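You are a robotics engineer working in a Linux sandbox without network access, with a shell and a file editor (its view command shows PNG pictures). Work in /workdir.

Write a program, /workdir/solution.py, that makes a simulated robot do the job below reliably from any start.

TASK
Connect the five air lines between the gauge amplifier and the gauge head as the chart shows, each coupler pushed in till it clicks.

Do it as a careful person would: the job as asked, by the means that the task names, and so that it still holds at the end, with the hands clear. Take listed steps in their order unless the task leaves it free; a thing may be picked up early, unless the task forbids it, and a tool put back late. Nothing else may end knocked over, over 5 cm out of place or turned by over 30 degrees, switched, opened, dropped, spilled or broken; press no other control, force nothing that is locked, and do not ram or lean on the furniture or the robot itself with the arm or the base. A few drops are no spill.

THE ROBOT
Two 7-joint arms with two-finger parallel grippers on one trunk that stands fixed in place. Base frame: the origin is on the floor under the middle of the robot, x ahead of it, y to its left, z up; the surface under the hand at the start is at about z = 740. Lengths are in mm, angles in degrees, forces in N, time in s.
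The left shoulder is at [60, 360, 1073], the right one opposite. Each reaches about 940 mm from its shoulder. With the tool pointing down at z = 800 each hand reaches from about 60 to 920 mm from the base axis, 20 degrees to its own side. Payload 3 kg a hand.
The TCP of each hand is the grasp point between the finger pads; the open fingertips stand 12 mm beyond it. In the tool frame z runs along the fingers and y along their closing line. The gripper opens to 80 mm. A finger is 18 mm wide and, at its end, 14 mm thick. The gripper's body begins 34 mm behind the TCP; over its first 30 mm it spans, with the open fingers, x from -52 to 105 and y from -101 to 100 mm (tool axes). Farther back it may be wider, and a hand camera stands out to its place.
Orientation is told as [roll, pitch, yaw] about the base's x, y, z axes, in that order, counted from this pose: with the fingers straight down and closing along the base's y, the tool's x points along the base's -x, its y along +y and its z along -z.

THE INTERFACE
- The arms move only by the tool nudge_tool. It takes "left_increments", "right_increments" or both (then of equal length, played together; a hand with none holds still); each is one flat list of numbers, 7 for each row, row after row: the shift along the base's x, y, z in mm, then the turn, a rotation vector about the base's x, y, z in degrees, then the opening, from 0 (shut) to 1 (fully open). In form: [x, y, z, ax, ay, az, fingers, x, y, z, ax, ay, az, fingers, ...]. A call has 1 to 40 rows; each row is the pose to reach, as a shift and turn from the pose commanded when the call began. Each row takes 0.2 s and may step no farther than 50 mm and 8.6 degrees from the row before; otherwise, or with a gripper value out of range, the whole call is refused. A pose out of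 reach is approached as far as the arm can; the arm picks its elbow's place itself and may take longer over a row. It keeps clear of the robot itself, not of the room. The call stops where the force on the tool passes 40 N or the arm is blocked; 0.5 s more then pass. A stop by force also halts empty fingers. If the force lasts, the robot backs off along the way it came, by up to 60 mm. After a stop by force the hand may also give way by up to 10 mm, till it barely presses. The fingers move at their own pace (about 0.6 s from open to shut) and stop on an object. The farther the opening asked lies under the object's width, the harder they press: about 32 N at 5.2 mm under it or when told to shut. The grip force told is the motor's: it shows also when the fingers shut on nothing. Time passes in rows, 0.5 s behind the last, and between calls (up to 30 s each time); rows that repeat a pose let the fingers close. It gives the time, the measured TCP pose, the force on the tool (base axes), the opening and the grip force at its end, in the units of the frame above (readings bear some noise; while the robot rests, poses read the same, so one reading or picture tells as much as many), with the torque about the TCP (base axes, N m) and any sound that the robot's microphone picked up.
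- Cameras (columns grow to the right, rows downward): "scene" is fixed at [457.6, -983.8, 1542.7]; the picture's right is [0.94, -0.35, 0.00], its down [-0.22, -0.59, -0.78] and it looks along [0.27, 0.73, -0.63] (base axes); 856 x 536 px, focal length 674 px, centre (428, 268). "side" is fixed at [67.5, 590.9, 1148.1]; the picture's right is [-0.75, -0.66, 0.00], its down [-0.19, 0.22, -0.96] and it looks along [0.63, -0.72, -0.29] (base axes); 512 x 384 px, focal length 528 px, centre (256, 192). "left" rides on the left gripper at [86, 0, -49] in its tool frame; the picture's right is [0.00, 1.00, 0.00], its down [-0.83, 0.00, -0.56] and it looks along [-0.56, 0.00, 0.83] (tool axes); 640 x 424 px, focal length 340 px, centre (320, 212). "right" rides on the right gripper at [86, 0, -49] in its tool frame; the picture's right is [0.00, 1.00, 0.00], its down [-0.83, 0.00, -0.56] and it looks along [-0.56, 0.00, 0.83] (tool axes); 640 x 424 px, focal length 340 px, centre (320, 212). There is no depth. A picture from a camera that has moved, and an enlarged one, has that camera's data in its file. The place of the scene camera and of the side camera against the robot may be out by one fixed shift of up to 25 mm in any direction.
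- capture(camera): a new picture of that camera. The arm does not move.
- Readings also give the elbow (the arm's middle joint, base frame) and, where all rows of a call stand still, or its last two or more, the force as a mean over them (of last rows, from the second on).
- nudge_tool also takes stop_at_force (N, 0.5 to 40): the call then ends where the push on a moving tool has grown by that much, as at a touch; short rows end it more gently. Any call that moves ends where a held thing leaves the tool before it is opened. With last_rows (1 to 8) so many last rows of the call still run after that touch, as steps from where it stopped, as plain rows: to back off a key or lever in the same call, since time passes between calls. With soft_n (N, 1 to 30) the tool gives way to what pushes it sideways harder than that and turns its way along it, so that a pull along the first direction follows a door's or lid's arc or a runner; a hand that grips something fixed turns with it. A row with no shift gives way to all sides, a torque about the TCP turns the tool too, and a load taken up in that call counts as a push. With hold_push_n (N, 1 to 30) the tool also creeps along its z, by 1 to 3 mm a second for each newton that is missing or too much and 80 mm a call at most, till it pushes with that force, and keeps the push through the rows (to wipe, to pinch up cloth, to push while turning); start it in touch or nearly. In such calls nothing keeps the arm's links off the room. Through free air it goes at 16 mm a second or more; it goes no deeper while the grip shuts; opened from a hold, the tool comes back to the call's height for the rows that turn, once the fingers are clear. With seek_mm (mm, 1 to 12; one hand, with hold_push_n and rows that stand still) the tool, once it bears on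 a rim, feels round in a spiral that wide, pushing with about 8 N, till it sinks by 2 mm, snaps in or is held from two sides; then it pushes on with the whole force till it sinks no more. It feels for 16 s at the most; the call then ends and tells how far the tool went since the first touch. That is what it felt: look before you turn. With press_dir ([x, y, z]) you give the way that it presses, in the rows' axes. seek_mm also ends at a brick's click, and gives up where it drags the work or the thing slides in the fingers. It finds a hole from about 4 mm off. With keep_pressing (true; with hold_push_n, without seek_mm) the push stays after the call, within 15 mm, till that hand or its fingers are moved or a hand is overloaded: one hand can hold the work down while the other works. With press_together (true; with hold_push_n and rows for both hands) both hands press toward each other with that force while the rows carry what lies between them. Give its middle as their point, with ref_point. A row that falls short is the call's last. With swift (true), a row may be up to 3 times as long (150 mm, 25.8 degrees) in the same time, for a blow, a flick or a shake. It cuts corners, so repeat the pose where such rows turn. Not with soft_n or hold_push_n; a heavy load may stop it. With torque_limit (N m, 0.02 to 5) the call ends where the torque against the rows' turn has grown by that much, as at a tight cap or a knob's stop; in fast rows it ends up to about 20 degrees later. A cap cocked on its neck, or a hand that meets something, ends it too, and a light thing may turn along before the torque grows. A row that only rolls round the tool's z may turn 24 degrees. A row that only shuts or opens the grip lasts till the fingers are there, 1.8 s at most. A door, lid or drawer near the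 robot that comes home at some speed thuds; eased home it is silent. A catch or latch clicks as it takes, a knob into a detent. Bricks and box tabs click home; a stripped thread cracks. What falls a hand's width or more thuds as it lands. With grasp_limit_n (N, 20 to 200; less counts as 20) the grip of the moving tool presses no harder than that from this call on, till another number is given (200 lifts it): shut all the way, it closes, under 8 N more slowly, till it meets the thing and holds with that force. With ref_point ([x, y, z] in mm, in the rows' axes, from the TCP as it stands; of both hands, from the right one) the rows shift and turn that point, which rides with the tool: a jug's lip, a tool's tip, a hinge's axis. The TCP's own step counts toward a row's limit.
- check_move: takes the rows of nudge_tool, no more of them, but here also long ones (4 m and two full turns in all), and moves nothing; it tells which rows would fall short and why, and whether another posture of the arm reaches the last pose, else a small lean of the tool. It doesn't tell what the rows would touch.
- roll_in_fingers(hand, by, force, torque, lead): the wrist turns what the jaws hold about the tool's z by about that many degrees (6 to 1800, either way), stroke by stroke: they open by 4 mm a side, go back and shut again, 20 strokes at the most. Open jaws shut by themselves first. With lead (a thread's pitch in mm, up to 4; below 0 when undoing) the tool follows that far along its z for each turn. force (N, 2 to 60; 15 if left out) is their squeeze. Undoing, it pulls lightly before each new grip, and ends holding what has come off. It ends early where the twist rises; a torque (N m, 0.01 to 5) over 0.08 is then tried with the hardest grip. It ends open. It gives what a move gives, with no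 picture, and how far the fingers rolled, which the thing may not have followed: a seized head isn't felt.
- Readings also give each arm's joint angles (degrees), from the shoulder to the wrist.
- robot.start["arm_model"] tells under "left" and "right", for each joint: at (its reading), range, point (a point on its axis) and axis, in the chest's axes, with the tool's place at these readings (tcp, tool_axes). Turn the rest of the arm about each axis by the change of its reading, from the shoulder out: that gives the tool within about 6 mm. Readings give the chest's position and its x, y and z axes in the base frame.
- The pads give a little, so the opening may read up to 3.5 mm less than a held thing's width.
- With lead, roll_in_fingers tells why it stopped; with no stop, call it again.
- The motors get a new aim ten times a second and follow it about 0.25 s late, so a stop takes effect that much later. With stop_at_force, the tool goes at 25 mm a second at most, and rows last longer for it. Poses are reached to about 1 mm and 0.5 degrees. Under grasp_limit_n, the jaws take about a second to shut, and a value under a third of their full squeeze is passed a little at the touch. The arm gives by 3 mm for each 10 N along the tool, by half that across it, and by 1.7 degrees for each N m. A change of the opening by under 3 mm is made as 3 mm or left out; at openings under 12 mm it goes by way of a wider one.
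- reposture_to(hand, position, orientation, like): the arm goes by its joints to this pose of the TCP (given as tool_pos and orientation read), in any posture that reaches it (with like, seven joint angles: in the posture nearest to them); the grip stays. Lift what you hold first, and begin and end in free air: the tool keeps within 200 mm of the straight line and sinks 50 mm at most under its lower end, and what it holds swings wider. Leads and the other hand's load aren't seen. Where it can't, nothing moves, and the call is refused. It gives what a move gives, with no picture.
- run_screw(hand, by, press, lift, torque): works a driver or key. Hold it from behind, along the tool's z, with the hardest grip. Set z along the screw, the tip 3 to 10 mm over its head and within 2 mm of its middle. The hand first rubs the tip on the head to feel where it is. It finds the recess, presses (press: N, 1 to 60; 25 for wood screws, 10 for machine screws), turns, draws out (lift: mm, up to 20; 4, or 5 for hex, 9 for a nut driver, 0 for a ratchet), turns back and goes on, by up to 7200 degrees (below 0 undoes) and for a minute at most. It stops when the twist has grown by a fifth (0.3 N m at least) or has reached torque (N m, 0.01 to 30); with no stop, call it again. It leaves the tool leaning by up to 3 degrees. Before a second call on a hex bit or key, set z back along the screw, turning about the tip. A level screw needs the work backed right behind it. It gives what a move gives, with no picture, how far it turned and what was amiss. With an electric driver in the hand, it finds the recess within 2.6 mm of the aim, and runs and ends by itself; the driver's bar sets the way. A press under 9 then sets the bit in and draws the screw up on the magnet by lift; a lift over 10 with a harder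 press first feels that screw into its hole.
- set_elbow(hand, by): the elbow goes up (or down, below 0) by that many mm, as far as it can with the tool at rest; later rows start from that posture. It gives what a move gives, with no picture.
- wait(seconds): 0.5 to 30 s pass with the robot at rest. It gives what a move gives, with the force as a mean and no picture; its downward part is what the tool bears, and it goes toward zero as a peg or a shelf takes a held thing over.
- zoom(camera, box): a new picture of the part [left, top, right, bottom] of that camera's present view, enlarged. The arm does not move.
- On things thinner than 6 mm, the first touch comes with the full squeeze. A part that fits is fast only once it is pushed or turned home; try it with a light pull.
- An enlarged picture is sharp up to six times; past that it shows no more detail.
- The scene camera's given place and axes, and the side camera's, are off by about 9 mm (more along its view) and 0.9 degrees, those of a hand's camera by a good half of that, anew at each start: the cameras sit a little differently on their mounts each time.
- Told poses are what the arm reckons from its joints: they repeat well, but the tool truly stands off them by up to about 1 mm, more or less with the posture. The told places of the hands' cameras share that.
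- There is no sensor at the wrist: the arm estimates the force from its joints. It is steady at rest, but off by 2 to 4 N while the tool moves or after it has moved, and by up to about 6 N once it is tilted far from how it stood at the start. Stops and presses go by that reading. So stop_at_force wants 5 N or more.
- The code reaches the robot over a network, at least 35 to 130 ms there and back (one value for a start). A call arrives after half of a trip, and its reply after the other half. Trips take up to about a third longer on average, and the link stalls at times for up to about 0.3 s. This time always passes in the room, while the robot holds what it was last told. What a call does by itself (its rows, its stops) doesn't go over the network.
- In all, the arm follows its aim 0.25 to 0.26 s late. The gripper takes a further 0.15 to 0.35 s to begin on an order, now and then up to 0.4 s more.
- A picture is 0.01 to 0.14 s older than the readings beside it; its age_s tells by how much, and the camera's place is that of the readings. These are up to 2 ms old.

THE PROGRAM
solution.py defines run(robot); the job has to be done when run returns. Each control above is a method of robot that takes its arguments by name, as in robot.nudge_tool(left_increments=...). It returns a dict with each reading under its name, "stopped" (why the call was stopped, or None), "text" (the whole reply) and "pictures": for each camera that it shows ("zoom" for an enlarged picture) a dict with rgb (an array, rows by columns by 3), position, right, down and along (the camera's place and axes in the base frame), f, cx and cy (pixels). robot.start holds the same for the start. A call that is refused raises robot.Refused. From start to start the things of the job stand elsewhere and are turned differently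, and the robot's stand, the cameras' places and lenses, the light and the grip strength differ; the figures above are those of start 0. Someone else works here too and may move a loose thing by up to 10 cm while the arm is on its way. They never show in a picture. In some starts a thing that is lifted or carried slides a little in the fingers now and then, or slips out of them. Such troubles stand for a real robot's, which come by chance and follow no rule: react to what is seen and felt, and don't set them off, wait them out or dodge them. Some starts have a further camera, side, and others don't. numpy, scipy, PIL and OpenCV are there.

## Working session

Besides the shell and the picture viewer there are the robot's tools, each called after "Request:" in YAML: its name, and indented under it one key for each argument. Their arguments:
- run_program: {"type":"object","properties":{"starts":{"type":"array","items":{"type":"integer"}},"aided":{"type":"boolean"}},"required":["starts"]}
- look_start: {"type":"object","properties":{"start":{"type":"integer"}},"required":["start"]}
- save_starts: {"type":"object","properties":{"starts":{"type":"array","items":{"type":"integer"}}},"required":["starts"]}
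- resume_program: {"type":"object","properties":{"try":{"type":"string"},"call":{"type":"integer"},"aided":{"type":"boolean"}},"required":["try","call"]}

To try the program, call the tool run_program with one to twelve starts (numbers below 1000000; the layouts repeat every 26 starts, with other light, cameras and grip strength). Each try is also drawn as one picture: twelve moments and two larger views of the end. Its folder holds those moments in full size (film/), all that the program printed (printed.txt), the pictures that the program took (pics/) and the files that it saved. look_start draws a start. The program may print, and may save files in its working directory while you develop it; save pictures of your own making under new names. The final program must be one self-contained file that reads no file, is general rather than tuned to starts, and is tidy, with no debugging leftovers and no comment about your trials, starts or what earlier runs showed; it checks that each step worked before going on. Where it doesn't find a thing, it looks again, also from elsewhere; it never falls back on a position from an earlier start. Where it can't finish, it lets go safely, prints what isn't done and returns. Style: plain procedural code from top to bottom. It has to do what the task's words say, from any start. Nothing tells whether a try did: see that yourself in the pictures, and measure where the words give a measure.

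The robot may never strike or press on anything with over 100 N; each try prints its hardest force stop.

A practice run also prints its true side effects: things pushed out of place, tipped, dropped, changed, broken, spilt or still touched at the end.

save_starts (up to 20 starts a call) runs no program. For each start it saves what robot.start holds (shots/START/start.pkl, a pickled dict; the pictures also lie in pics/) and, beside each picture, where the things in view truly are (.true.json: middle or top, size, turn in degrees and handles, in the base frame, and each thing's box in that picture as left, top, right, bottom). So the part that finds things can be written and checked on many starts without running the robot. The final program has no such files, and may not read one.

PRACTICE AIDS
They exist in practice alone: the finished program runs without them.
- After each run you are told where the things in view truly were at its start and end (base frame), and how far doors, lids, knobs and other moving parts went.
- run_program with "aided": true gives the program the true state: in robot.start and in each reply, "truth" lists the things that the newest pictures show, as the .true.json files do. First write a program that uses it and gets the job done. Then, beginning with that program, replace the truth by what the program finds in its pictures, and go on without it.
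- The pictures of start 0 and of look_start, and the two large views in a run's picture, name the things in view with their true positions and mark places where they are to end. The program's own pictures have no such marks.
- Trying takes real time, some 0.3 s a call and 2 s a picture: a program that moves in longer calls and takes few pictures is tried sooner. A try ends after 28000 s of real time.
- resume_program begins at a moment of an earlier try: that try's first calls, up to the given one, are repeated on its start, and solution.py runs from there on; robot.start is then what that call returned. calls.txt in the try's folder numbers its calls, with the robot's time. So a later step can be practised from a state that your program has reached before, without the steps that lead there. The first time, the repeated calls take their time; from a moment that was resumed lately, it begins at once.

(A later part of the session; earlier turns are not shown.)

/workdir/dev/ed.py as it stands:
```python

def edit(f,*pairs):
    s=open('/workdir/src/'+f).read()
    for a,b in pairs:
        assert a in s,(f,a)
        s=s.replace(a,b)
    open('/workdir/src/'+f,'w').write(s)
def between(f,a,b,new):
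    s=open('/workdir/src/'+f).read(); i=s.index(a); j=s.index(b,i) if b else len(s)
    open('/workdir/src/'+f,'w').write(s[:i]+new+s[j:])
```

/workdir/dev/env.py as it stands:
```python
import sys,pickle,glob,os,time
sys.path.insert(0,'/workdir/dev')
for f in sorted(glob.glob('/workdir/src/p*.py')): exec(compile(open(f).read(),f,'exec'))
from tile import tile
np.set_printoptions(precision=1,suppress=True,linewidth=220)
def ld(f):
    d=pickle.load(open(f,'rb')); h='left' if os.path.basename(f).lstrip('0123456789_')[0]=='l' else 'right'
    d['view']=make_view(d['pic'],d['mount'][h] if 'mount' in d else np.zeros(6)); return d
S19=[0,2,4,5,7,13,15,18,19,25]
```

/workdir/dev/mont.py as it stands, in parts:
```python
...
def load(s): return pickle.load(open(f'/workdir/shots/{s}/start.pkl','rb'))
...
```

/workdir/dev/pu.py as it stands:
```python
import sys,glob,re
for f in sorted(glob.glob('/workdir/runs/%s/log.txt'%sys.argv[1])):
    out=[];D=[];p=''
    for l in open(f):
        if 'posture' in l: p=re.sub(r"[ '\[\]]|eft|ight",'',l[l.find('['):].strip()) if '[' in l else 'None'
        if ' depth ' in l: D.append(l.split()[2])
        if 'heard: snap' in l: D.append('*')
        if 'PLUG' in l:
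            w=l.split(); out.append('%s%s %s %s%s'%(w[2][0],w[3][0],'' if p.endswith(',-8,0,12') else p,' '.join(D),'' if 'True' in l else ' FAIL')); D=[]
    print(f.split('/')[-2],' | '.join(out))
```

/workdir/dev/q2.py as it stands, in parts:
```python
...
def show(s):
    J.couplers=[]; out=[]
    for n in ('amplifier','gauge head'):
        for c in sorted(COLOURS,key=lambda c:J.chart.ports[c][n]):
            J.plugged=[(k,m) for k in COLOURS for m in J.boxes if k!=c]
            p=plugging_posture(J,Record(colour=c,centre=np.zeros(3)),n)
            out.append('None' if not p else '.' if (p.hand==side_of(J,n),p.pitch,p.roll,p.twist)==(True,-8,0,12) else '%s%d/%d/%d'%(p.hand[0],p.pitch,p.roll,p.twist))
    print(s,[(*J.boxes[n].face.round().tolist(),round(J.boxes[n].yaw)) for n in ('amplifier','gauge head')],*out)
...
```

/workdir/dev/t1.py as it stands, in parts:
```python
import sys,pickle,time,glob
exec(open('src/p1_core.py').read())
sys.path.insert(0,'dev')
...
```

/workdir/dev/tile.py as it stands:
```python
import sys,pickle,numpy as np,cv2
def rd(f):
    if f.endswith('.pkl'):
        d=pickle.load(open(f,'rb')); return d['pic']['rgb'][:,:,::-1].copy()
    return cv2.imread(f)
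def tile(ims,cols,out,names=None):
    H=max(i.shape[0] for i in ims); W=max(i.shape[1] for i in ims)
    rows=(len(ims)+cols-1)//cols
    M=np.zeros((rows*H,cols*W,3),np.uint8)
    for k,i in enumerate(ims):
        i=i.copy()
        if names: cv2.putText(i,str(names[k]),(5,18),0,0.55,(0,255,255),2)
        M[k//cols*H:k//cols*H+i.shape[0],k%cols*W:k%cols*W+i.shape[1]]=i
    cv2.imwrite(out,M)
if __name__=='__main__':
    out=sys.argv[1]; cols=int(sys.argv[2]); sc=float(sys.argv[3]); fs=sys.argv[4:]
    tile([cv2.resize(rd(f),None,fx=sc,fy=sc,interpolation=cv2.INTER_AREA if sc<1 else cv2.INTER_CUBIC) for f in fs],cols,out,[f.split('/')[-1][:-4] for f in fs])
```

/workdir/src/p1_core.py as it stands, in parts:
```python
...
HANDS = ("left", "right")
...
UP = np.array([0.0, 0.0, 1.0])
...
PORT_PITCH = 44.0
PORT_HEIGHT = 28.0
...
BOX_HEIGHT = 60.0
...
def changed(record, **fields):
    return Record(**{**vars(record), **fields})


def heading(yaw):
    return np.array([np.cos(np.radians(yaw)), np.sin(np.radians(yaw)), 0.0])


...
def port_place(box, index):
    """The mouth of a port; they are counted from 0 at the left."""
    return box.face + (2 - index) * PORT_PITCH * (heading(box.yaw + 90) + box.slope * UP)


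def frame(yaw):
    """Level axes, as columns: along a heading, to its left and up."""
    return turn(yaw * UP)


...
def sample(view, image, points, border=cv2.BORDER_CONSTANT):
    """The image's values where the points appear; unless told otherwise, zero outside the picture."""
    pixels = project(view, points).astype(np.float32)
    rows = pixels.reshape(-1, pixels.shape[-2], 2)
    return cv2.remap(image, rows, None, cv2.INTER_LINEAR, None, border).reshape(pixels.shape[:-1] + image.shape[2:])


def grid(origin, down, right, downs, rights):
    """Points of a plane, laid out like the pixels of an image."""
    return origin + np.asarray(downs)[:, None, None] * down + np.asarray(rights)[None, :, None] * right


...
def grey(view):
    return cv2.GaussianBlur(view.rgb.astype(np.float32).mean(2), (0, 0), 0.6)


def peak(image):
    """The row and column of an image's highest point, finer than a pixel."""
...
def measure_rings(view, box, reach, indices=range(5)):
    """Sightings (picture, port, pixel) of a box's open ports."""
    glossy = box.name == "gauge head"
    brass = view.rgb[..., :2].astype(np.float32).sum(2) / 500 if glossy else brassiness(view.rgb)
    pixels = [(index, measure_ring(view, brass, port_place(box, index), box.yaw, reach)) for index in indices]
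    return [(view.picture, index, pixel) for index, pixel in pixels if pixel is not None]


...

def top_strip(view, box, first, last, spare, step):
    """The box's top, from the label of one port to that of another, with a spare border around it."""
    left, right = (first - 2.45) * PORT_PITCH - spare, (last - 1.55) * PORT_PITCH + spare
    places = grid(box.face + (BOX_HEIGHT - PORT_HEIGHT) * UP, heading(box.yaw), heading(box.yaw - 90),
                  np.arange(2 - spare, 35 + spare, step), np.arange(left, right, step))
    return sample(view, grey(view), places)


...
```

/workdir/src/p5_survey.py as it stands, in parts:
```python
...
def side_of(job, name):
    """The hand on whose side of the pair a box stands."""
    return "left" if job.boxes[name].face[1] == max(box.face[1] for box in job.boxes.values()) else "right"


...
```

Request:
run_program:
  starts: [7,13,4,0]
  aided: true

```text
start 7: the program ran to its end; ended at 93 s after 58 calls; force stops 0; side effects: none; picture: runs/024_start7/film.png
truly, at the start (base frame, mm): blue air line middle [654.0, 46.0, 744.0]; blue coupler middle [703.0, 318.0, 747.0], turned 169.0 degrees; blue coupler middle [604.0, -225.0, 747.0], turned 169.0 degrees; red air line middle [475.0, -55.0, 743.0]; red coupler middle [468.0, 223.0, 747.0], turned -179.0 degrees; red coupler middle [482.0, -333.0, 747.0], turned -179.0 degrees; yellow air line middle [737.0, -88.0, 743.0]; yellow coupler middle [722.0, 189.0, 747.0], turned 176.0 degrees; yellow coupler middle [780.0, -361.0, 747.0], turned -172.0 degrees; green air line middle [632.0, -98.0, 743.0]; green coupler middle [642.0, 178.0, 747.0], turned 173.0 degrees; green coupler middle [625.0, -374.0, 747.0], turned 178.0 degrees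; white air line middle [631.0, -109.0, 744.0]; white coupler middle [569.0, 161.0, 747.0], turned -167.0 degrees; white coupler middle [695.0, -380.0, 747.0], turned -167.0 degrees; gauge amplifier middle [802.0, 95.0, 820.0], turned -93.0 degrees
truly, at the end (base frame, mm): blue air line middle [654.0, 46.0, 744.0]; blue coupler middle [703.0, 318.0, 747.0], turned 169.0 degrees; blue coupler middle [604.0, -225.0, 747.0], turned 169.0 degrees; red air line middle [475.0, -55.0, 743.0]; red coupler middle [468.0, 223.0, 747.0], turned -179.0 degrees; red coupler middle [482.0, -333.0, 747.0], turned -179.0 degrees; yellow air line middle [737.0, -88.0, 743.0]; yellow coupler middle [722.0, 189.0, 747.0], turned 176.0 degrees; yellow coupler middle [780.0, -361.0, 747.0], turned -172.0 degrees; green air line middle [632.0, -98.0, 743.0]; green coupler middle [642.0, 178.0, 747.0], turned 173.0 degrees; green coupler middle [625.0, -374.0, 747.0], turned 178.0 degrees; white air line middle [631.0, -109.0, 744.0]; white coupler middle [569.0, 161.0, 747.0], turned -167.0 degrees; white coupler middle [695.0, -380.0, 747.0], turned -167.0 degrees; gauge head middle [842.0, -170.0, 797.0], turned -93.0 degrees
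plugged 0 tries {} real 85

start 13: the program ran to its end; ended at 93 s after 58 calls; force stops 0; side effects: none; picture: runs/024_start13/film.png
truly, at the start (base frame, mm): blue air line middle [766.0, -21.0, 743.0]; blue coupler middle [746.0, 256.0, 747.0], turned -176.0 degrees; blue coupler middle [788.0, -299.0, 747.0], turned -174.0 degrees; red air line middle [527.0, 78.0, 743.0]; red coupler middle [543.0, 356.0, 747.0], turned 177.0 degrees; red coupler middle [512.0, -199.0, 747.0], turned 177.0 degrees; yellow air line middle [714.0, 148.0, 743.0]; yellow coupler middle [728.0, 425.0, 747.0], turned 177.0 degrees; yellow coupler middle [699.0, -130.0, 747.0], turned 177.0 degrees; green air line middle [572.0, -17.0, 743.0]; green coupler middle [589.0, 260.0, 747.0], turned 177.0 degrees; green coupler middle [556.0, -295.0, 747.0], turned 177.0 degrees; white air line middle [612.0, 137.0, 743.0]; white coupler middle [617.0, 415.0, 747.0], turned 179.0 degrees; white coupler middle [607.0, -141.0, 747.0], turned 179.0 degrees
truly, at the end (base frame, mm): blue air line middle [765.0, -22.0, 743.0]; blue coupler middle [746.0, 256.0, 747.0], turned -176.0 degrees; blue coupler middle [788.0, -299.0, 747.0], turned -173.0 degrees; red air line middle [527.0, 78.0, 743.0]; red coupler middle [543.0, 356.0, 747.0], turned 177.0 degrees; red coupler middle [512.0, -199.0, 747.0], turned 177.0 degrees; yellow air line middle [714.0, 148.0, 743.0]; yellow coupler middle [728.0, 425.0, 747.0], turned 177.0 degrees; yellow coupler middle [699.0, -130.0, 747.0], turned 177.0 degrees; green air line middle [572.0, -17.0, 743.0]; green coupler middle [589.0, 260.0, 747.0], turned 177.0 degrees; green coupler middle [556.0, -295.0,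 747.0], turned 177.0 degrees; white air line middle [612.0, 137.0, 743.0]; white coupler middle [617.0, 415.0, 747.0], turned 179.0 degrees; white coupler middle [607.0, -141.0, 747.0], turned 179.0 degrees; gauge head middle [907.0, -72.0, 795.0], turned -89.0 degrees
plugged 0 tries {} real 83

start 4: the program ran to its end; ended at 91 s after 58 calls; force stops 0; side effects: none; picture: runs/024_start4/film.png
truly, at the start (base frame, mm): blue air line middle [631.0, 131.0, 743.0]; blue coupler middle [614.0, 409.0, 747.0], turned -176.0 degrees; blue coupler middle [649.0, -146.0, 747.0], turned -176.0 degrees; red air line middle [481.0, -52.0, 743.0]; red coupler middle [479.0, 226.0, 747.0], turned -179.0 degrees; red coupler middle [484.0, -330.0, 747.0], turned -179.0 degrees; yellow air line middle [680.0, -73.0, 743.0]; yellow coupler middle [646.0, 202.0, 747.0], turned -174.0 degrees; yellow coupler middle [722.0, -347.0, 747.0], turned -171.0 degrees; green air line middle [537.0, -43.0, 743.0]; green coupler middle [541.0, 235.0, 747.0], turned 179.0 degrees; green coupler middle [535.0, -321.0, 747.0], turned 179.0 degrees; white air line middle [501.0, 114.0, 743.0]; white coupler middle [496.0, 392.0, 747.0], turned -179.0 degrees; white coupler middle [507.0, -164.0, 747.0], turned -179.0 degrees; gauge head middle [803.0, -150.0, 797.0], turned -98.0 degrees
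truly, at the end (base frame, mm): blue air line middle [631.0, 131.0, 743.0]; blue coupler middle [614.0, 409.0, 747.0], turned -176.0 degrees; blue coupler middle [649.0, -146.0, 747.0], turned -176.0 degrees; red air line middle [481.0, -52.0, 743.0]; red coupler middle [479.0, 226.0, 747.0], turned -179.0 degrees; red coupler middle [484.0, -330.0, 747.0], turned -179.0 degrees; yellow air line middle [678.0, -74.0, 743.0]; yellow coupler middle [646.0, 202.0, 747.0], turned -174.0 degrees; yellow coupler middle [721.0, -347.0, 748.0], turned -167.0 degrees; green air line middle [537.0, -43.0, 743.0]; green coupler middle [541.0, 235.0, 747.0], turned 179.0 degrees; green coupler middle [535.0, -321.0, 747.0], turned 179.0 degrees; white air line middle [501.0, 114.0, 743.0]; white coupler middle [496.0, 392.0, 747.0], turned -179.0 degrees; white coupler middle [507.0, -164.0, 747.0], turned -179.0 degrees; gauge head middle [855.0, -156.0, 795.0], turned -97.0 degrees
plugged 0 tries {} real 81

start 0: the program ran to its end; ended at 98 s after 58 calls; force stops 1, the hardest at 40 N; side effects: none; picture: runs/024_start0/film.png
truly, at the start (base frame, mm): blue air line middle [714.0, -218.0, 743.0]; blue coupler middle [692.0, 59.0, 747.0], turned -175.0 degrees; blue coupler middle [736.0, -496.0, 747.0], turned -176.0 degrees; red air line middle [514.0, -148.0, 743.0]; red coupler middle [521.0, 130.0, 747.0], turned 178.0 degrees; red coupler middle [507.0, -426.0, 747.0], turned 178.0 degrees; yellow air line middle [740.0, -54.0, 744.0]; yellow coupler middle [805.0, 212.0, 747.0], turned 168.0 degrees; yellow coupler middle [586.0, -263.0, 751.0], turned 118.0 degrees; green air line middle [587.0, -111.0, 743.0]; green coupler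 middle [587.0, 167.0, 747.0], turned -180.0 degrees; green coupler middle [588.0, -389.0, 747.0], turned -180.0 degrees; white air line middle [647.0, -78.0, 743.0]; white coupler middle [657.0, 200.0, 747.0], turned 178.0 degrees; white coupler middle [638.0, -356.0, 747.0], turned 178.0 degrees; gauge amplifier middle [852.0, -19.0, 822.0], turned -79.0 degrees
truly, at the end (base frame, mm): blue air line middle [714.0, -218.0, 743.0]; blue coupler middle [692.0, 59.0, 747.0], turned -175.0 degrees; blue coupler middle [736.0, -496.0, 747.0], turned -176.0 degrees; red air line middle [514.0, -148.0, 743.0]; red coupler middle [521.0, 130.0, 747.0], turned 178.0 degrees; red coupler middle [507.0, -426.0, 747.0], turned 178.0 degrees; yellow air line middle [738.0, -54.0, 744.0]; yellow coupler middle [805.0, 212.0, 748.0], turned 165.0 degrees; yellow coupler middle [586.0, -263.0, 751.0], turned 118.0 degrees; green air line middle [587.0, -111.0, 743.0]; green coupler middle [587.0, 167.0, 747.0], turned -180.0 degrees; green coupler middle [588.0, -389.0, 747.0], turned -180.0 degrees; white air line middle [647.0, -78.0, 743.0]; white coupler middle [657.0, 200.0, 747.0], turned 178.0 degrees; white coupler middle [638.0, -356.0, 747.0], turned 178.0 degrees; gauge amplifier middle [901.0, -10.0, 820.0], turned -79.0 degrees
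plugged 0 tries {} real 91
```

```bash
cd /workdir && for s in 7 13 4 0; do cat runs/024_start$s/log.txt | cut -c1-200; done; cat > dev/x1.py <<'EOF'
exec(open('/workdir/dev/env.py').read())
rows=[]
for r in sys.argv[1:]:
    fs=sorted(glob.glob(f'/workdir/runs/{r}/*_view.pkl'))
    if not fs: continue
    ims=[]
    for f in fs[::2]:
        d=pickle.load(open(f,'rb')); v=d['views'][0]
        ims.append(cv2.resize(v.rgb[40:330],None,fx=0.6,fy=0.6,interpolation=cv2.INTER_AREA))
    rows.append(np.hstack(ims))
cv2.imwrite('/workdir/dev/v/x1.png',np.vstack(rows)[...,::-1])
EOF
python3 dev/x1.py 024_start7 024_start13 024_start4 024_start0
```

```text
  22.2 box gauge head True [ 704.5 -162.9  772.9] -2.8 -1.8
  36.3 box amplifier True [726.6  98.4 767.7] -3.0 -1.2
  46.5 push gauge head 0 [-1.1 -1.   0.7] [-0.2 -0.8  0. ] [('gauge head', [790.0, -166.0, 798.0], -92.0)]
  54.5 push gauge head 12 [-18.7  -2.1   0.3] [ 4.6 -0.2  0. ] [('gauge head', [796.0, -167.0, 798.0], -93.0)]
  62.8 push gauge head 24 [-18.1  -0.7   0.3] [16.6 -0.4  0. ] [('gauge head', [807.0, -168.0, 797.0], -93.0)]
  71.3 push gauge head 36 [-17.2  -1.6   0.5] [29.4 -1.   0. ] [('gauge head', [820.0, -169.0, 797.0], -93.0)]
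  79.8 push gauge head 48 [-18.   -2.1   1.9] [40.1 -0.8  0. ] [('gauge head', [832.0, -170.0, 797.0], -93.0)]
  88.6 push gauge head 60 [-18.7  -1.4   0.3] [50.6 -1.1  0. ] [('gauge head', [842.0, -170.0, 797.0], -93.0)]
  23.0 box amplifier True [778.5 190.  767.6] 2.6 -0.2
  37.0 box gauge head True [768.  -74.  772.2] 0.8 -0.0
  46.7 push gauge head 0 [-2.3 -1.8 -1.8] [-0.3 -0.1  0. ] [('gauge head', [853.0, -73.0, 797.0], -89.0)]
  54.7 push gauge head 12 [-13.7  -0.3  -0.4] [ 6.2 -0.1  0. ] [('gauge head', [860.0, -73.0, 797.0], -89.0)]
  62.9 push gauge head 24 [-17.9  -0.6  -0.8] [12. -0.  0.] [('gauge head', [870.0, -73.0, 795.0], -89.0)]
  71.4 push gauge head 36 [-16.1  -0.7  -0.8] [24.9 -0.1  0. ] [('gauge head', [883.0, -72.0, 795.0], -89.0)]
  79.8 push gauge head 48 [-14.7  -2.   -2.1] [36.8 -0.1  0. ] [('gauge head', [895.0, -72.0, 795.0], -89.0)]
  88.5 push gauge head 60 [-18.6  -1.1  -1. ] [48.3 -0.2  0. ] [('gauge head', [907.0, -72.0, 795.0], -89.0)]
  22.6 box amplifier True [731.3 132.1 767.4] 3.9 -0.5
  36.0 box gauge head True [ 717.9 -137.5  771.7] -7.7 0.4
  45.3 push gauge head 0 [-0.5 -1.  -1.3] [-0.1  0.3  0. ] [('gauge head', [803.0, -150.0, 797.0], -98.0)]
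  53.2 push gauge head 12 [-15.5   0.7  -0.6] [4.6 0.3 0. ] [('gauge head', [808.0, -151.0, 796.0], -98.0)]
  61.3 push gauge head 24 [-15.8  -0.6  -1. ] [11.9  0.3  0. ] [('gauge head', [819.0, -152.0, 795.0], -98.0)]
  69.7 push gauge head 36 [-14.5  -1.   -0.3] [24.8  0.5  0. ] [('gauge head', [832.0, -153.0, 795.0], -98.0)]
  78.0 push gauge head 48 [-15.7  -0.6  -0.3] [37.4  0.3  0. ] [('gauge head', [845.0, -155.0, 795.0], -97.0)]
  86.5 push gauge head 60 [-18.   -1.   -0.5] [47.5  0.5  0. ] [('gauge head', [855.0, -156.0, 795.0], -97.0)]
  24.9 box gauge head True [ 772.2 -283.4  767.8] -6.0 1.0
  40.2 box amplifier True [777.1 -33.5 771.8] 11.4 0.1
  50.9 push amplifier 0 [-0.1  2.   0.4] [0.1 0.5 0. ] [('gauge amplifier', [852.0, -19.0, 822.0], -79.0)]
  59.0 push amplifier 12 [-14.1   0.3   1.7] [6.2 0.1 0. ] [('gauge amplifier', [858.0, -18.0, 822.0], -79.0)]
  67.4 push amplifier 24 [-16.9   0.    1.8] [17.3  0.1  0. ] [('gauge amplifier', [869.0, -16.0, 822.0], -78.0)]
  75.9 push amplifier 36 [-16.5   1.5  -0.1] [28.  -0.1  0. ] [('gauge amplifier', [880.0, -13.0, 822.0], -78.0)]
  84.6 push amplifier 48 [-16.8   0.8  -0.2] [36.4  0.1  0. ] [('gauge amplifier', [892.0, -12.0, 820.0], -78.0)]
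  87.8    TEXT left hand out of reach, approached as far as the arm can: row 7 (row 7: the arm is stretched; short by 4.0 mm and 0.0 degrees)
  93.0 push amplifier 60 [-15.8   1.1   1. ] [45.5 -0.   0. ] [('gauge amplifier', [901.0, -10.0, 820.0], -79.0)]
  93.0    STOP call 57 stopped in row 11 (left hand): the force on the tool passed its limit at 40 N (the readings are from [(array([814.6, -25.2, 795. ]), array([1.5, 1.9, 1.5]))]
```

View /workdir/dev/v/x1.png

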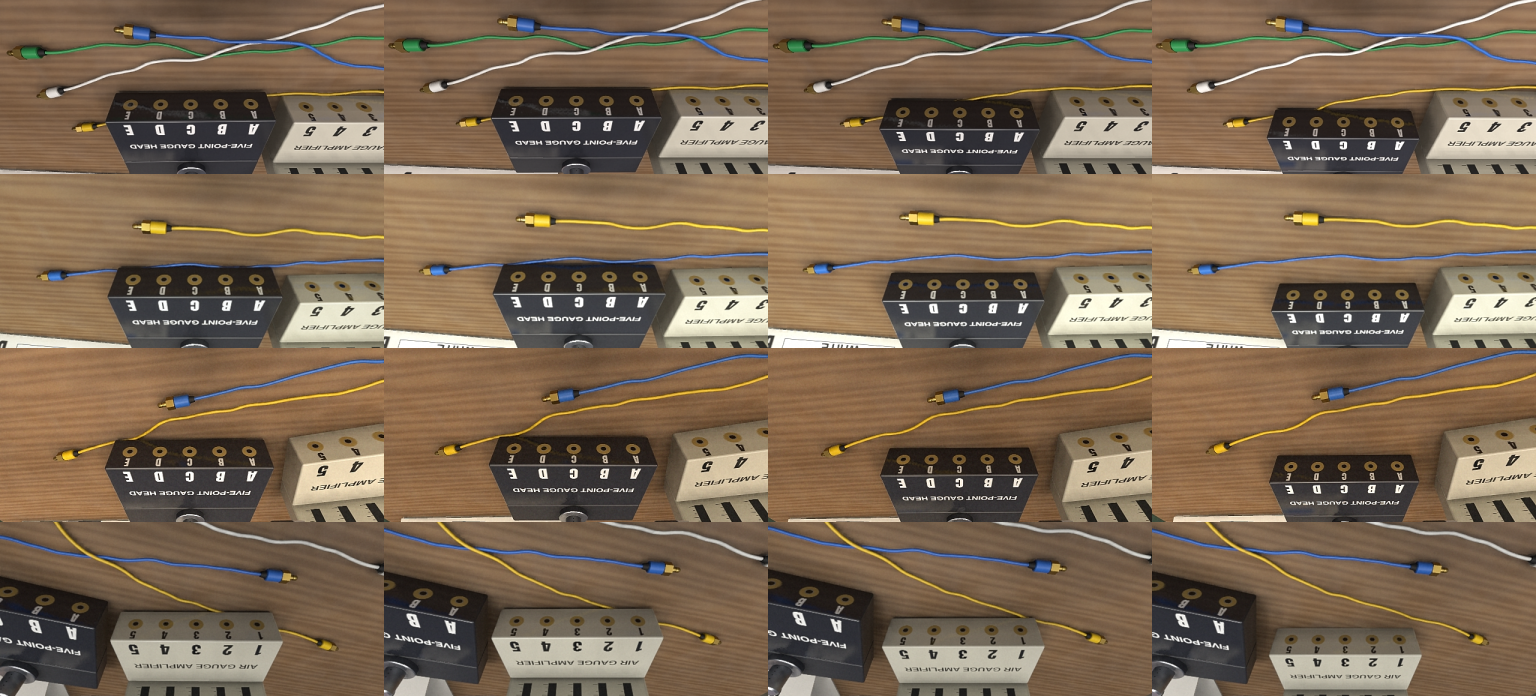

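```bash
cd /workdir && ls runs/023_start39 | head -8; ls runs/02[23]*/*_port.pkl | wc -l; cat > dev/x2.py <<'EOF'
exec(open('/workdir/dev/env.py').read())
fs=sorted(glob.glob('/workdir/runs/023*/*_port.pkl'))[::9][:12]
ims=[]
for f in fs:
    d=pickle.load(open(f,'rb')); v=d['views'][0]
    im=cv2.resize(v.rgb,None,fx=0.6,fy=0.6,interpolation=cv2.INTER_AREA).copy()
    cv2.putText(im,f[18:32],(2,12),0,0.45,(255,255,255),1)
    ims.append(im)
while len(ims)%4: ims.append(ims[0]*0)
cv2.imwrite('/workdir/dev/v/x1.png',np.vstack([np.hstack(ims[i:i+4]) for i in range(0,len(ims),4)])[...,::-1])
EOF
python3 dev/x2.py
```

```text
001_survey.pkl
002_fit1.pkl
003_fit2.pkl
004_survey.pkl
005_survey.pkl
006_fit1.pkl
007_fit2.pkl
008_survey.pkl
108
```

View /workdir/dev/v/x1.png

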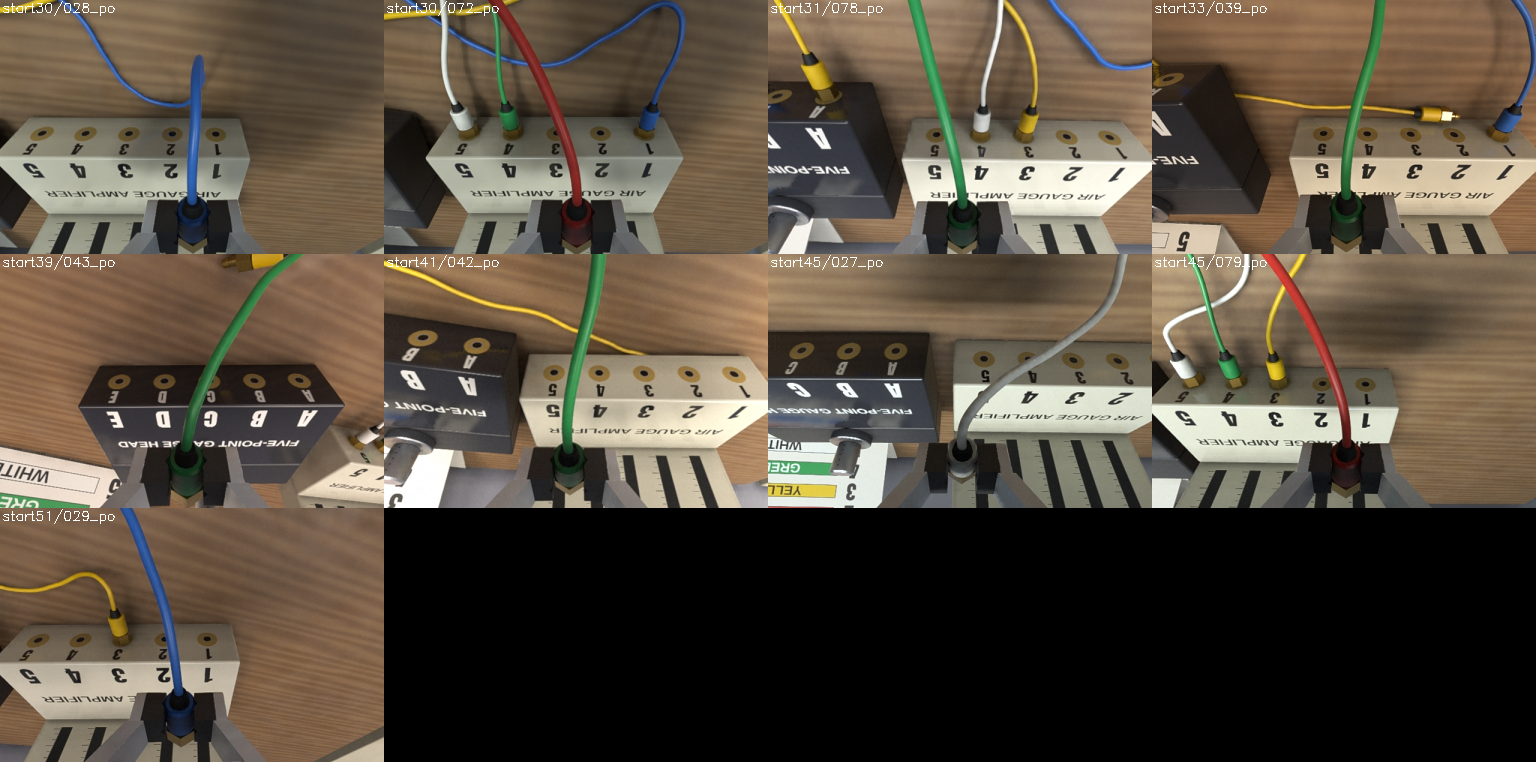

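```bash
cd /workdir && cat > /tmp/e.py <<'EOF'
exec(open('/workdir/dev/ed.py').read())
between('p1_core.py','def top_strip(',None,'''def label_strip(view, box, spare, step):
    """The print along the front of a box's top, with a spare border around it."""
    half = 2.45 * PORT_PITCH + spare
    places = grid(box.face + (BOX_HEIGHT - PORT_HEIGHT) * UP, heading(box.yaw), heading(box.yaw - 90),
                  np.arange(2 - spare, 35 + spare, step), np.arange(-half, half, step))
    strip = np.log(sample(view, grey(view), places, cv2.BORDER_REPLICATE) + 30)
    width = 2 * int(4.5 / step) + 1
    ink = cv2.morphologyEx(strip if box.name == "gauge head" else -strip, cv2.MORPH_TOPHAT, np.ones((width, width)))
    return ink.clip(0, 0.7)


def follow_box(view, box):
    """Where a box stands now, told by the labels on its top; None if they don't show."""
    for spare, step, turns in ((140, 2.0, np.arange(-30, 31, 2)), (8, 1.0, np.arange(-2.5, 2.6, 0.5))):
        known = label_strip(box.portrait, box.portrait.box, 0, step)
        matches = [cv2.matchTemplate(label_strip(view, changed(box, yaw=box.yaw + by), spare, step),
                                     known, cv2.TM_CCOEFF_NORMED) for by in turns]
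        best = np.argmax([match.max() for match in matches])
        back, right = peak(matches[best]) * step - spare
        yaw = box.yaw + turns[best]
        box = changed(box, yaw=yaw, face=box.face + back * heading(yaw) + right * heading(yaw - 90))
    return changed(box, match=matches[best].max()) if matches[best].max() > 0.0 else None
''')
EOF
python3 /tmp/e.py; cat > dev/x3.py <<'EOF'
exec(open('/workdir/dev/env.py').read())
import types
fs=sorted(glob.glob('/workdir/runs/02[23]*/*_port.pkl'))
for f in fs:
    d=pickle.load(open(f,'rb')); v=d['views'][0]; c,n=d['end']; job=Record(**d['job']); box=job.boxes[n]; i=job.chart.ports[c][n]
    t=time.time(); now=follow_box(v,box); t=time.time()-t
    offs=[]
    for _,k,pixel in measure_rings(v,now,8):
        ray = np.append(pixel - v.middle, v.focal) @ v.axes; port=port_place(now,k)
        offs.append('%d:%s'%(k-i,((v.eye + ray * (port[2] - v.eye[2]) / ray[2] - port)@frame(now.yaw))[:2]))
    print(f[14:31],n[:4],i,'m %.2f'%now.match,((now.face-box.face)@frame(box.yaw))[:2],'%.1f'%(now.yaw-box.yaw),*offs)
EOF
python3 dev/x3.py > /tmp/o.txt; sort -k5,5n /tmp/o.txt | head -22 | cut -c1-170; echo; shuf -n 22 --random-source=/tmp/o.txt /tmp/o.txt | cut -c1-170
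```

```text
023_start39/088_p gaug 0 m 0.76 [-1.8  1.6] 0.0 0:[ 1.8 -1.6] 1:[ 1.5 -0.9]
023_start45/093_p ampl 0 m 0.76 [-0.1 -0.3] 0.0
023_start31/033_p ampl 4 m 0.77 [  0.1 -44.3] 0.0 -3:[ 0.7 -0.2] -1:[0.1 0.4] 0:[-0.   0.6]
023_start45/027_p ampl 4 m 0.80 [  0.  -43.8] 0.0 -3:[-0.2  0.2] -2:[-0.2  0.1] 0:[-0.1 -0. ]
022_start0/029_po gaug 0 m 0.81 [-0.9  0.6] 0.0 1:[0.5 0.2] 3:[0.5 0.7]
022_start1/051_po gaug 0 m 0.82 [-0.1 -0. ] 0.0 0:[0.1 0. ] 1:[ 0.2 -0.1] 2:[ 0.2 -0.1] 3:[ 0.2 -0.2]
023_start33/081_p gaug 0 m 0.83 [1.8 0.4] 1.5 0:[ 0.5 -0.4] 4:[0.3 1. ]
023_start39/056_p gaug 4 m 0.83 [ -1.2 -88. ] 0.0 -4:[ 1.2 -1. ] -3:[ 1.4 -0.3] -2:[ 0.9 -0.1] 0:[1.1 1.4]
022_start23/023_p gaug 0 m 0.84 [-0.5 -0.2] 0.0 0:[0.5 0.2] 2:[ 0.5 -0.1] 3:[ 0.4 -0.1]
023_start31/019_p gaug 0 m 0.84 [-0.4 -0. ] 0.0 0:[ 0.4 -0. ] 2:[ 0.3 -0.3] 3:[ 0.3 -0.2]
023_start39/024_p ampl 4 m 0.84 [ 0.  -0.2] 0.0 -2:[-0.7 -0.5] -1:[-0.   0.3] 0:[-0.   0.2]
023_start45/051_p gaug 0 m 0.84 [-0.1  0. ] 0.0 0:[ 0.1 -0. ] 2:[-0.  -0.1] 3:[-0.1  0. ]
023_start41/038_p ampl 3 m 0.85 [2.4 0.2] 0.0 -3:[-0.7  0.7] -2:[-0.4  0.4] -1:[-0.4  0.1] 0:[-0.2 -0.3] 1:[-0.2 -1.6]
023_start51/011_p gaug 0 m 0.85 [0.2 0. ] 0.0 0:[-0.2 -0. ] 1:[-0.2 -0.1] 2:[-0.2 -0.1] 3:[-0.3 -0. ]
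023_start51/040_p ampl 4 m 0.85 [-1.9 -0.7] 0.5 -3:[ 0.2 -0.3] -1:[0.8 0.4] 0:[1.2 0.7]
023_start30/056_p ampl 4 m 0.88 [  -6.7 -131.6] -9.5 -3:[-0.4  0.1] -2:[-0.4 -0. ]
023_start41/058_p ampl 4 m 0.88 [-1.  -0.4] 0.0 -3:[-0.3  0.7] -2:[0.1 0.6] 0:[1.  0.4]
023_start45/028_p ampl 4 m 0.88 [0.2 0.2] 0.0 -4:[-0.4  0.3] -3:[-0.3  0.3] -2:[-0.2  0.1] -1:[-0.3  0.1] 0:[-0.2 -0.2]
022_start0/043_po ampl 4 m 0.89 [ 0.9 -0.3] -0.5 -3:[-0.4  0.5] -1:[-0.3 -0.2]
022_start0/049_po ampl 3 m 0.89 [-0.7 -0.1] 1.0 -3:[-0.1 -0. ] -2:[-0.2 -0.2] 0:[-0.   0.1]
023_start30/074_p ampl 1 m 0.89 [ 0.4 -0. ] 0.0 0:[-0.4  0. ]
023_start39/043_p gaug 3 m 0.89 [-1.1 -0.6] 0.0 -3:[ 1.4 -1.4] -2:[ 1.4 -0.7] 0:[1.1 0.6] 1:[1.  1.2]

023_start31/092_p ampl 1 m 0.93 [-0.4 -0.4] 0.5 -1:[0.2 0.1] 3:[-0.2 -0.3]
023_start31/098_p ampl 1 m 0.95 [-0.3  0. ] 0.5 -1:[0.2 0.2] 3:[-0.3 -0.2]
023_start33/017_p ampl 0 m 0.99 [ 0.1 -0.1] 0.0 0:[-0.1  0.1] 1:[-0.   0.3] 2:[-0.1  0. ] 3:[-0.2  0.2] 4:[-0.1  0.2]
023_start51/021_p gaug 2 m 0.98 [0. 0.] 0.0 -1:[ 0.  -0.2] 0:[-0.  -0.1] 1:[-0.1  0.1] 2:[-0.1  0.2]
022_start1/051_po gaug 0 m 0.82 [-0.1 -0. ] 0.0 0:[0.1 0. ] 1:[ 0.2 -0.1] 2:[ 0.2 -0.1] 3:[ 0.2 -0.2]
023_start41/025_p gaug 3 m 0.97 [0.  0.3] 0.0 -3:[-0.1 -0. ] -2:[-0. -0.] -1:[-0.1  0. ] 0:[-0.  -0.3] 1:[-0.1 -0.1]
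022_start0/059_po ampl 3 m 0.93 [ 0.3 -0. ] -0.5 -3:[-0.1 -0.2] -2:[-0.2 -0.2]
023_start51/063_p ampl 3 m 0.95 [  0.2 -43.8] 0.0 -2:[0.4 0.1] 0:[0.  0.2]
022_start23/033_p ampl 1 m 0.97 [ 0.3 -0. ] 0.5 -1:[0.2 0.1] 0:[0.1 0. ] 2:[ 0.1 -0. ]
023_start45/051_p gaug 0 m 0.84 [-0.1  0. ] 0.0 0:[ 0.1 -0. ] 2:[-0.  -0.1] 3:[-0.1  0. ]
023_start31/040_p gaug 1 m 0.96 [-0.3 44.3] 0.0 0:[ 0.4 -0.2] 1:[ 0.3 -0.3] 2:[ 0.2 -0.2] 3:[ 0.2 -0.3]
023_start41/036_p ampl 3 m 0.92 [ 2.6 -0. ] 0.0 -3:[-0.7  0.9] -2:[-0.6  0.6] -1:[-0.4  0.2] 0:[-0.2 -0.1] 1:[-0.  -0.8]
023_start33/087_p gaug 4 m 0.91 [-0.  -0.3] -0.5 0:[0.8 0.3]
022_start0/068_po ampl 1 m 0.98 [-0.6  0.3] -1.5 -1:[-0.8 -0.1] 0:[-0.6 -0.3] 2:[-0.  -0.1]
023_start39/035_p ampl 3 m 0.98 [ 0.1 -0.2] 0.0 -3:[-0.1  0.2] -2:[-0.   0.1] -1:[-0.1  0.1] 0:[-0.1  0.2]
023_start41/038_p ampl 3 m 0.85 [2.4 0.2] 0.0 -3:[-0.7  0.7] -2:[-0.4  0.4] -1:[-0.4  0.1] 0:[-0.2 -0.3] 1:[-0.2 -1.6]
022_start23/018_p ampl 2 m 0.98 [ 0. -0.] 0.5 -2:[0.1 0.2] -1:[0. 0.] 0:[0. 0.]
022_start23/028_p gaug 4 m 0.96 [-0.5  0.2] 0.0 -2:[0.5 0.1] -1:[0.7 0.4] 0:[ 0.5 -0.2]
022_start0/054_po gaug 3 m 0.97 [-0.2 -0.5] 0.0 0:[0.2 0.5] 1:[0.2 0.5]
023_start31/033_p ampl 4 m 0.77 [  0.1 -44.3] 0.0 -3:[ 0.7 -0.2] -1:[0.1 0.4] 0:[-0.   0.6]
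023_start31/073_p gaug 3 m 0.98 [-0.4  0.1] 0.0 -2:[ 0.6 -0.3] 0:[ 0.4 -0.1] 1:[ 0.3 -0.2]
022_start23/013_p ampl 4 m 0.99 [-0.2 -0.3] 0.0 -4:[ 0.3 -0. ] -3:[ 0.2 -0. ] -2:[0.2 0.1] 0:[0.2 0.3]
```

```bash
cd /workdir && cat > dev/x4.py <<'EOF'
exec(open('/workdir/dev/env.py').read())
fs=sorted(glob.glob('/workdir/runs/023*/*_survey.pkl'))[::3]
R=[]
for f in fs:
    d=pickle.load(open(f,'rb')); job=Record(**d['job'])
    for n,box in job.boxes.items():
        k=HANDS.index(side_of(job,n))
        now=follow_box(d['views'][k],box); wrong=follow_box(d['views'][k],changed(box,face=box.face-[200,0,0]))
        R.append((now.match,wrong.match,f[14:31],n[:4],((now.face-box.face)@frame(box.yaw))[:2],now.yaw-box.yaw))
R.sort(key=lambda r:r[0])
for r in R[:8]+R[len(R)//2:][:5]: print('%.2f %.2f'%r[:2],*r[2:])
print(max(r[1] for r in R))
EOF
python3 dev/x4.py; python3 dev/pu.py '023*' | cut -c1-150 | head -70
```

```text
023_start26 
023_start30 ba  6.5 4.9 3.3 * 1.5 0.6 | bg  6.8 4.8 3.0 * 0.7 0.7 | ga  6.9 5.9 5.0 3.9 2.7 * 1.0 0.9 | gg  6.7 4.5 3.1 2.3 * 0.5 0.3 | wg  7.1 5.8 5.
023_start31 yg  7.2 5.4 4.5 3.2 * 1.6 1.0 | ya  13.1 7.0 5.3 4.0 2.6 * 1.3 0.6 | wa l,-21,-9,12 6.6 4.2 2.8 2.1 1.4 0.4 -1.4 * -2.9 -4.2 | wg  6.4 4.6
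023_start33 ba  6.3 4.3 2.8 0.4 * -1.2 -1.6 | bg  6.9 4.4 3.1 2.1 0.2 -0.8 * -2.9 -3.6 | ga  6.4 4.4 2.9 1.0 * -0.5 -1.0 | gg  6.5 4.3 3.0 1.4 -0.2 * 
023_start39 wa l,-15,-9,12 8.4 5.8 * 2.6 1.8 | ga  6.3 4.6 * 2.2 0.6 | gg  5.5 2.9 1.6 -0.2 * -2.0 -3.1 | ra  6.8 4.9 3.5 * 1.8 0.4 | rg  5.4 3.0 1.3 
023_start41 gg  5.9 4.2 2.6 * 0.2 0.0 | ga l,-15,-6,12  FAIL | ga l,-15,-6,12 14.1 6.7 5.2 2.9 * 0.9 0.6 | ba  6.5 4.8 4.0 3.0 1.8 * 0.2 -1.3 | bg  5.
023_start45 wa l,-21,0,12 9.6 7.4 5.9 * 3.3 2.4 | wg  5.9 4.4 3.9 2.6 1.5 * 0.1 -0.8 | yg  6.8 5.3 3.0 1.5 * -0.4 -1.8 | ya  7.2 5.8 4.1 * 1.9 1.5 | g
023_start51 yg  6.7 5.0 3.6 2.2 0.5 * -1.0 -1.5 | ya  7.0 5.3 4.1 2.6 0.9 * -0.8 -1.5 | bg  6.5 4.7 3.0 1.3 * -0.5 -1.0 | ba  6.5 4.7 3.3 1.6 0.4 -1.7Traceback (most recent call last):
  File "/workdir/dev/x4.py", line 9, in <module>
    R.append((now.match,wrong.match,f[14:31],n[:4],((now.face-box.face)@frame(box.yaw))[:2],now.yaw-box.yaw))
                        ^^^^^^^^^^^
AttributeError: 'NoneType' object has no attribute 'match'
```

```bash
cd /workdir && sed -i 's/wrong.match/wrong.match if wrong else 0/' dev/x4.py && python3 dev/x4.py; python3 dev/pu.py '023*' | tr '|' '\n' | cut -c1-90 | paste - - | column -t -s$'\t' | cut -c1-170
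```

```text
0.30 0.32 023_start30/094_s ampl [-77.5  40.6] -8.0
0.49 0.00 023_start31/014_s gaug [-1.3 44.7] 0.49999999999999994
0.72 0.41 023_start51/082_s gaug [1.  0.1] 0.0
0.72 0.33 023_start45/030_s gaug [ 2.1 -0.5] 0.0
0.75 0.21 023_start45/013_s gaug [ 1.8 -0.5] 0.0
0.75 0.41 023_start51/055_s gaug [ 2.  -0.2] 0.0
0.76 0.35 023_start45/075_s gaug [ 3.2 -1.5] -0.5
0.76 0.31 023_start45/089_s gaug [ 4.1 -2.6] 0.5
0.88 0.39 023_start41/016_s gaug [-0.3 -0. ] 0.0
0.92 0.37 023_start31/051_s ampl [-0.6  0.1] 0.5
0.92 0.31 023_start31/080_s ampl [-0.1  0. ] 0.0
0.92 0.32 023_start41/071_s ampl [2.2 1.4] 1.0
0.92 0.36 023_start31/005_s ampl [-0.1  4.6] 0.0
0.43213016bash: column: command not found
```

```bash
cd /workdir && python3 dev/pu.py '023*' | cut -c1-900; grep -B12 -A3 "PLUG white amplifier False" runs/023_start51/log.txt | cut -c1-120 | head -40
```

```text
023_start26 
023_start30 ba  6.5 4.9 3.3 * 1.5 0.6 | bg  6.8 4.8 3.0 * 0.7 0.7 | ga  6.9 5.9 5.0 3.9 2.7 * 1.0 0.9 | gg  6.7 4.5 3.1 2.3 * 0.5 0.3 | wg  7.1 5.8 5.0 3.4 * 1.4 1.2 | wa l,-15,-9,12 10.3 7.3 6.6 6.2 5.5 5.0 4.5 4.4 4.2 4.1 3.8 3.6 3.4 FAIL | wa l,-15,-9,12 7.2 4.5 * 1.2 -0.4 | rg  5.8 4.5 3.8 2.7 1.6 * -0.6 -0.9 | ra  6.7 5.1 3.7 2.8 * 1.0 0.8
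023_start31 yg  7.2 5.4 4.5 3.2 * 1.6 1.0 | ya  13.1 7.0 5.3 4.0 2.6 * 1.3 0.6 | wa l,-21,-9,12 6.6 4.2 2.8 2.1 1.4 0.4 -1.4 * -2.9 -4.2 | wg  6.4 4.6 * 2.5 1.4 | ba  9.5 6.3 4.6 3.5 2.7 1.4 -0.3 -1.0 -2.0 -3.5 -4.9 -7.0 -9.4 FAIL | gg  6.1 4.3 3.1 * 1.2 -0.0 | ga l,-8,3,9 4.8 2.6 2.1 1.8 1.4 0.4 -0.5 * -1.8 -2.7 | ra l,-8,-3,12  FAIL | ra l,-8,-3,12  FAIL
023_start33 ba  6.3 4.3 2.8 0.4 * -1.2 -1.6 | bg  6.9 4.4 3.1 2.1 0.2 -0.8 * -2.9 -3.6 | ga  6.4 4.4 2.9 1.0 * -0.5 -1.0 | gg  6.5 4.3 3.0 1.4 -0.2 * -2.1 -4.1 | wa l,-15,-12,9 7.1 5.8 3.3 1.8 * 0.4 -0.8 | wg  7.1 4.7 2.9 1.2 -0.5 * -2.2 -3.2 | ra  6.4 3.9 2.4 * 0.2 -1.3 | yg  6.4 4.2 2.2 0.2 -1.4 -3.9 * -6.3 -7.8 | rg  7.0 3.9 0.8 -2.0 -3.3 * -6.9 -9.7
023_start39 wa l,-15,-9,12 8.4 5.8 * 2.6 1.8 | ga  6.3 4.6 * 2.2 0.6 | gg  5.5 2.9 1.6 -0.2 * -2.0 -3.1 | ra  6.8 4.9 3.5 * 1.8 0.4 | rg  5.4 3.0 1.3 -0.7 * -2.1 -2.3 | rg   FAIL | ya  7.0 3.5 * 1.5 1.4 | yg  5.6 3.1 0.5 -1.9 * -4.0 -4.5
023_start41 gg  5.9 4.2 2.6 * 0.2 0.0 | ga l,-15,-6,12  FAIL | ga l,-15,-6,12 14.1 6.7 5.2 2.9 * 0.9 0.6 | ba  6.5 4.8 4.0 3.0 1.8 * 0.2 -1.3 | bg  5.5 4.0 3.2 1.9 * 0.5 -0.3 | wa l,-15,-6,12 9.7 7.6 5.2 4.3 2.9 * 0.9 -0.1 | wg  6.7 4.6 * 2.2 0.9 | ra  7.2 5.6 4.1 2.8 1.9 * 0.6 -0.8 | rg  7.2 6.2 5.2 4.6 3.5 * 2.1 0.7 | ya   FAIL | ya   FAIL | ya   FAIL | ya   FAIL | ya   FAIL
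023_start45 wa l,-21,0,12 9.6 7.4 5.9 * 3.3 2.4 | wg  5.9 4.4 3.9 2.6 1.5 * 0.1 -0.8 | yg  6.8 5.3 3.0 1.5 * -0.4 -1.8 | ya  7.2 5.8 4.1 * 1.9 1.5 | gg  6.3 4.6 3.3 1.9 0.6 * -1.6 -2.2 | ga l,-21,0,12 7.6 6.2 5.5 4.2 * 3.2 2.0 | ra  6.5 4.9 3.1 * 1.4 1.3 | rg  6.5 3.8 1.1 * -1.3 -2.7 | ba  7.0 5.9 5.2 4.6 3.6 2.4 * 0.9 0.4 | bg  6.2 4.4 3.3 1.9 * 0.5 -0.2
023_start51 yg  6.7 5.0 3.6 2.2 0.5 * -1.0 -1.5 | ya  7.0 5.3 4.1 2.6 0.9 * -0.8 -1.5 | bg  6.5 4.7 3.0 1.3 * -0.5 -1.0 | ba  6.5 4.7 3.3 1.6 0.4 -1.7 -4.1 * -6.2 -10.1 | wg  6.8 5.4 3.4 * 1.4 0.4 | wa l,-15,-12,9 5.2 0.8 -2.4 -4.7 -6.5 -9.4 FAIL | gg  7.0 5.1 4.1 2.7 1.4 * -0.9 -1.3 | ga  6.1 4.2 2.3 0.6 * -1.2 -2.8 | ra  6.1 4.1 1.7 * -0.4 -0.9 | rg  7.3 5.3 3.9 1.8 * 0.2 -0.2
 443.1   fit #39 2 white [510.3 235.  747.2] d [-0.2  0.1 -0.3] c 0.71 err [-0.1 -0.3 -0.8] yaw -1 tilt -2/0
 443.1   plan left sleeve rpy [ -0. -13. 104.] z 754.5 open 26 cost 3 proper
 448.0  pick white width 13.8 z 754.1
 463.9   port #40 white amplifier True [756.8  88.8 768. ]
 463.9   fit #41 hand white [743.3 -32.3 872.8] d [-1.2  1.   0.1] c 0.95 err [-2.7  0.4 -1.1] yaw -0 tilt 1/2
 463.9   grip 13.8 (array([-9.5, -1. ,  6.5]), 13.8)
 470.5    depth 5.2 [-6.6  3.4 -0.6] 13.8
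 472.8    depth 0.8 [-10.6   0.8   0.1] 13.8
 475.2    depth -2.4 [-10.8  -0.8  -0.7] 13.8
 477.5    depth -4.7 [-12.5  -3.4  -0.8] 13.9
 479.9    depth -6.5 [-13.5  -5.7   0.7] 13.9
 482.2    depth -9.4 [-10.9  -7.4  -3.3] 13.9
 485.3  PLUG white amplifier False
 485.3    STOP call 253 stopped in row 2 (left hand): the force on the tool changed by as much as was asked; the command
 486.9    hold True [725.7   4.1 799.3] [ -2.1  -0.1 -14.4] 14.3
 486.9    STOP call 254 stopped in row 2 (left hand): the held thing left the tool; the commanded pose is now the measur
```

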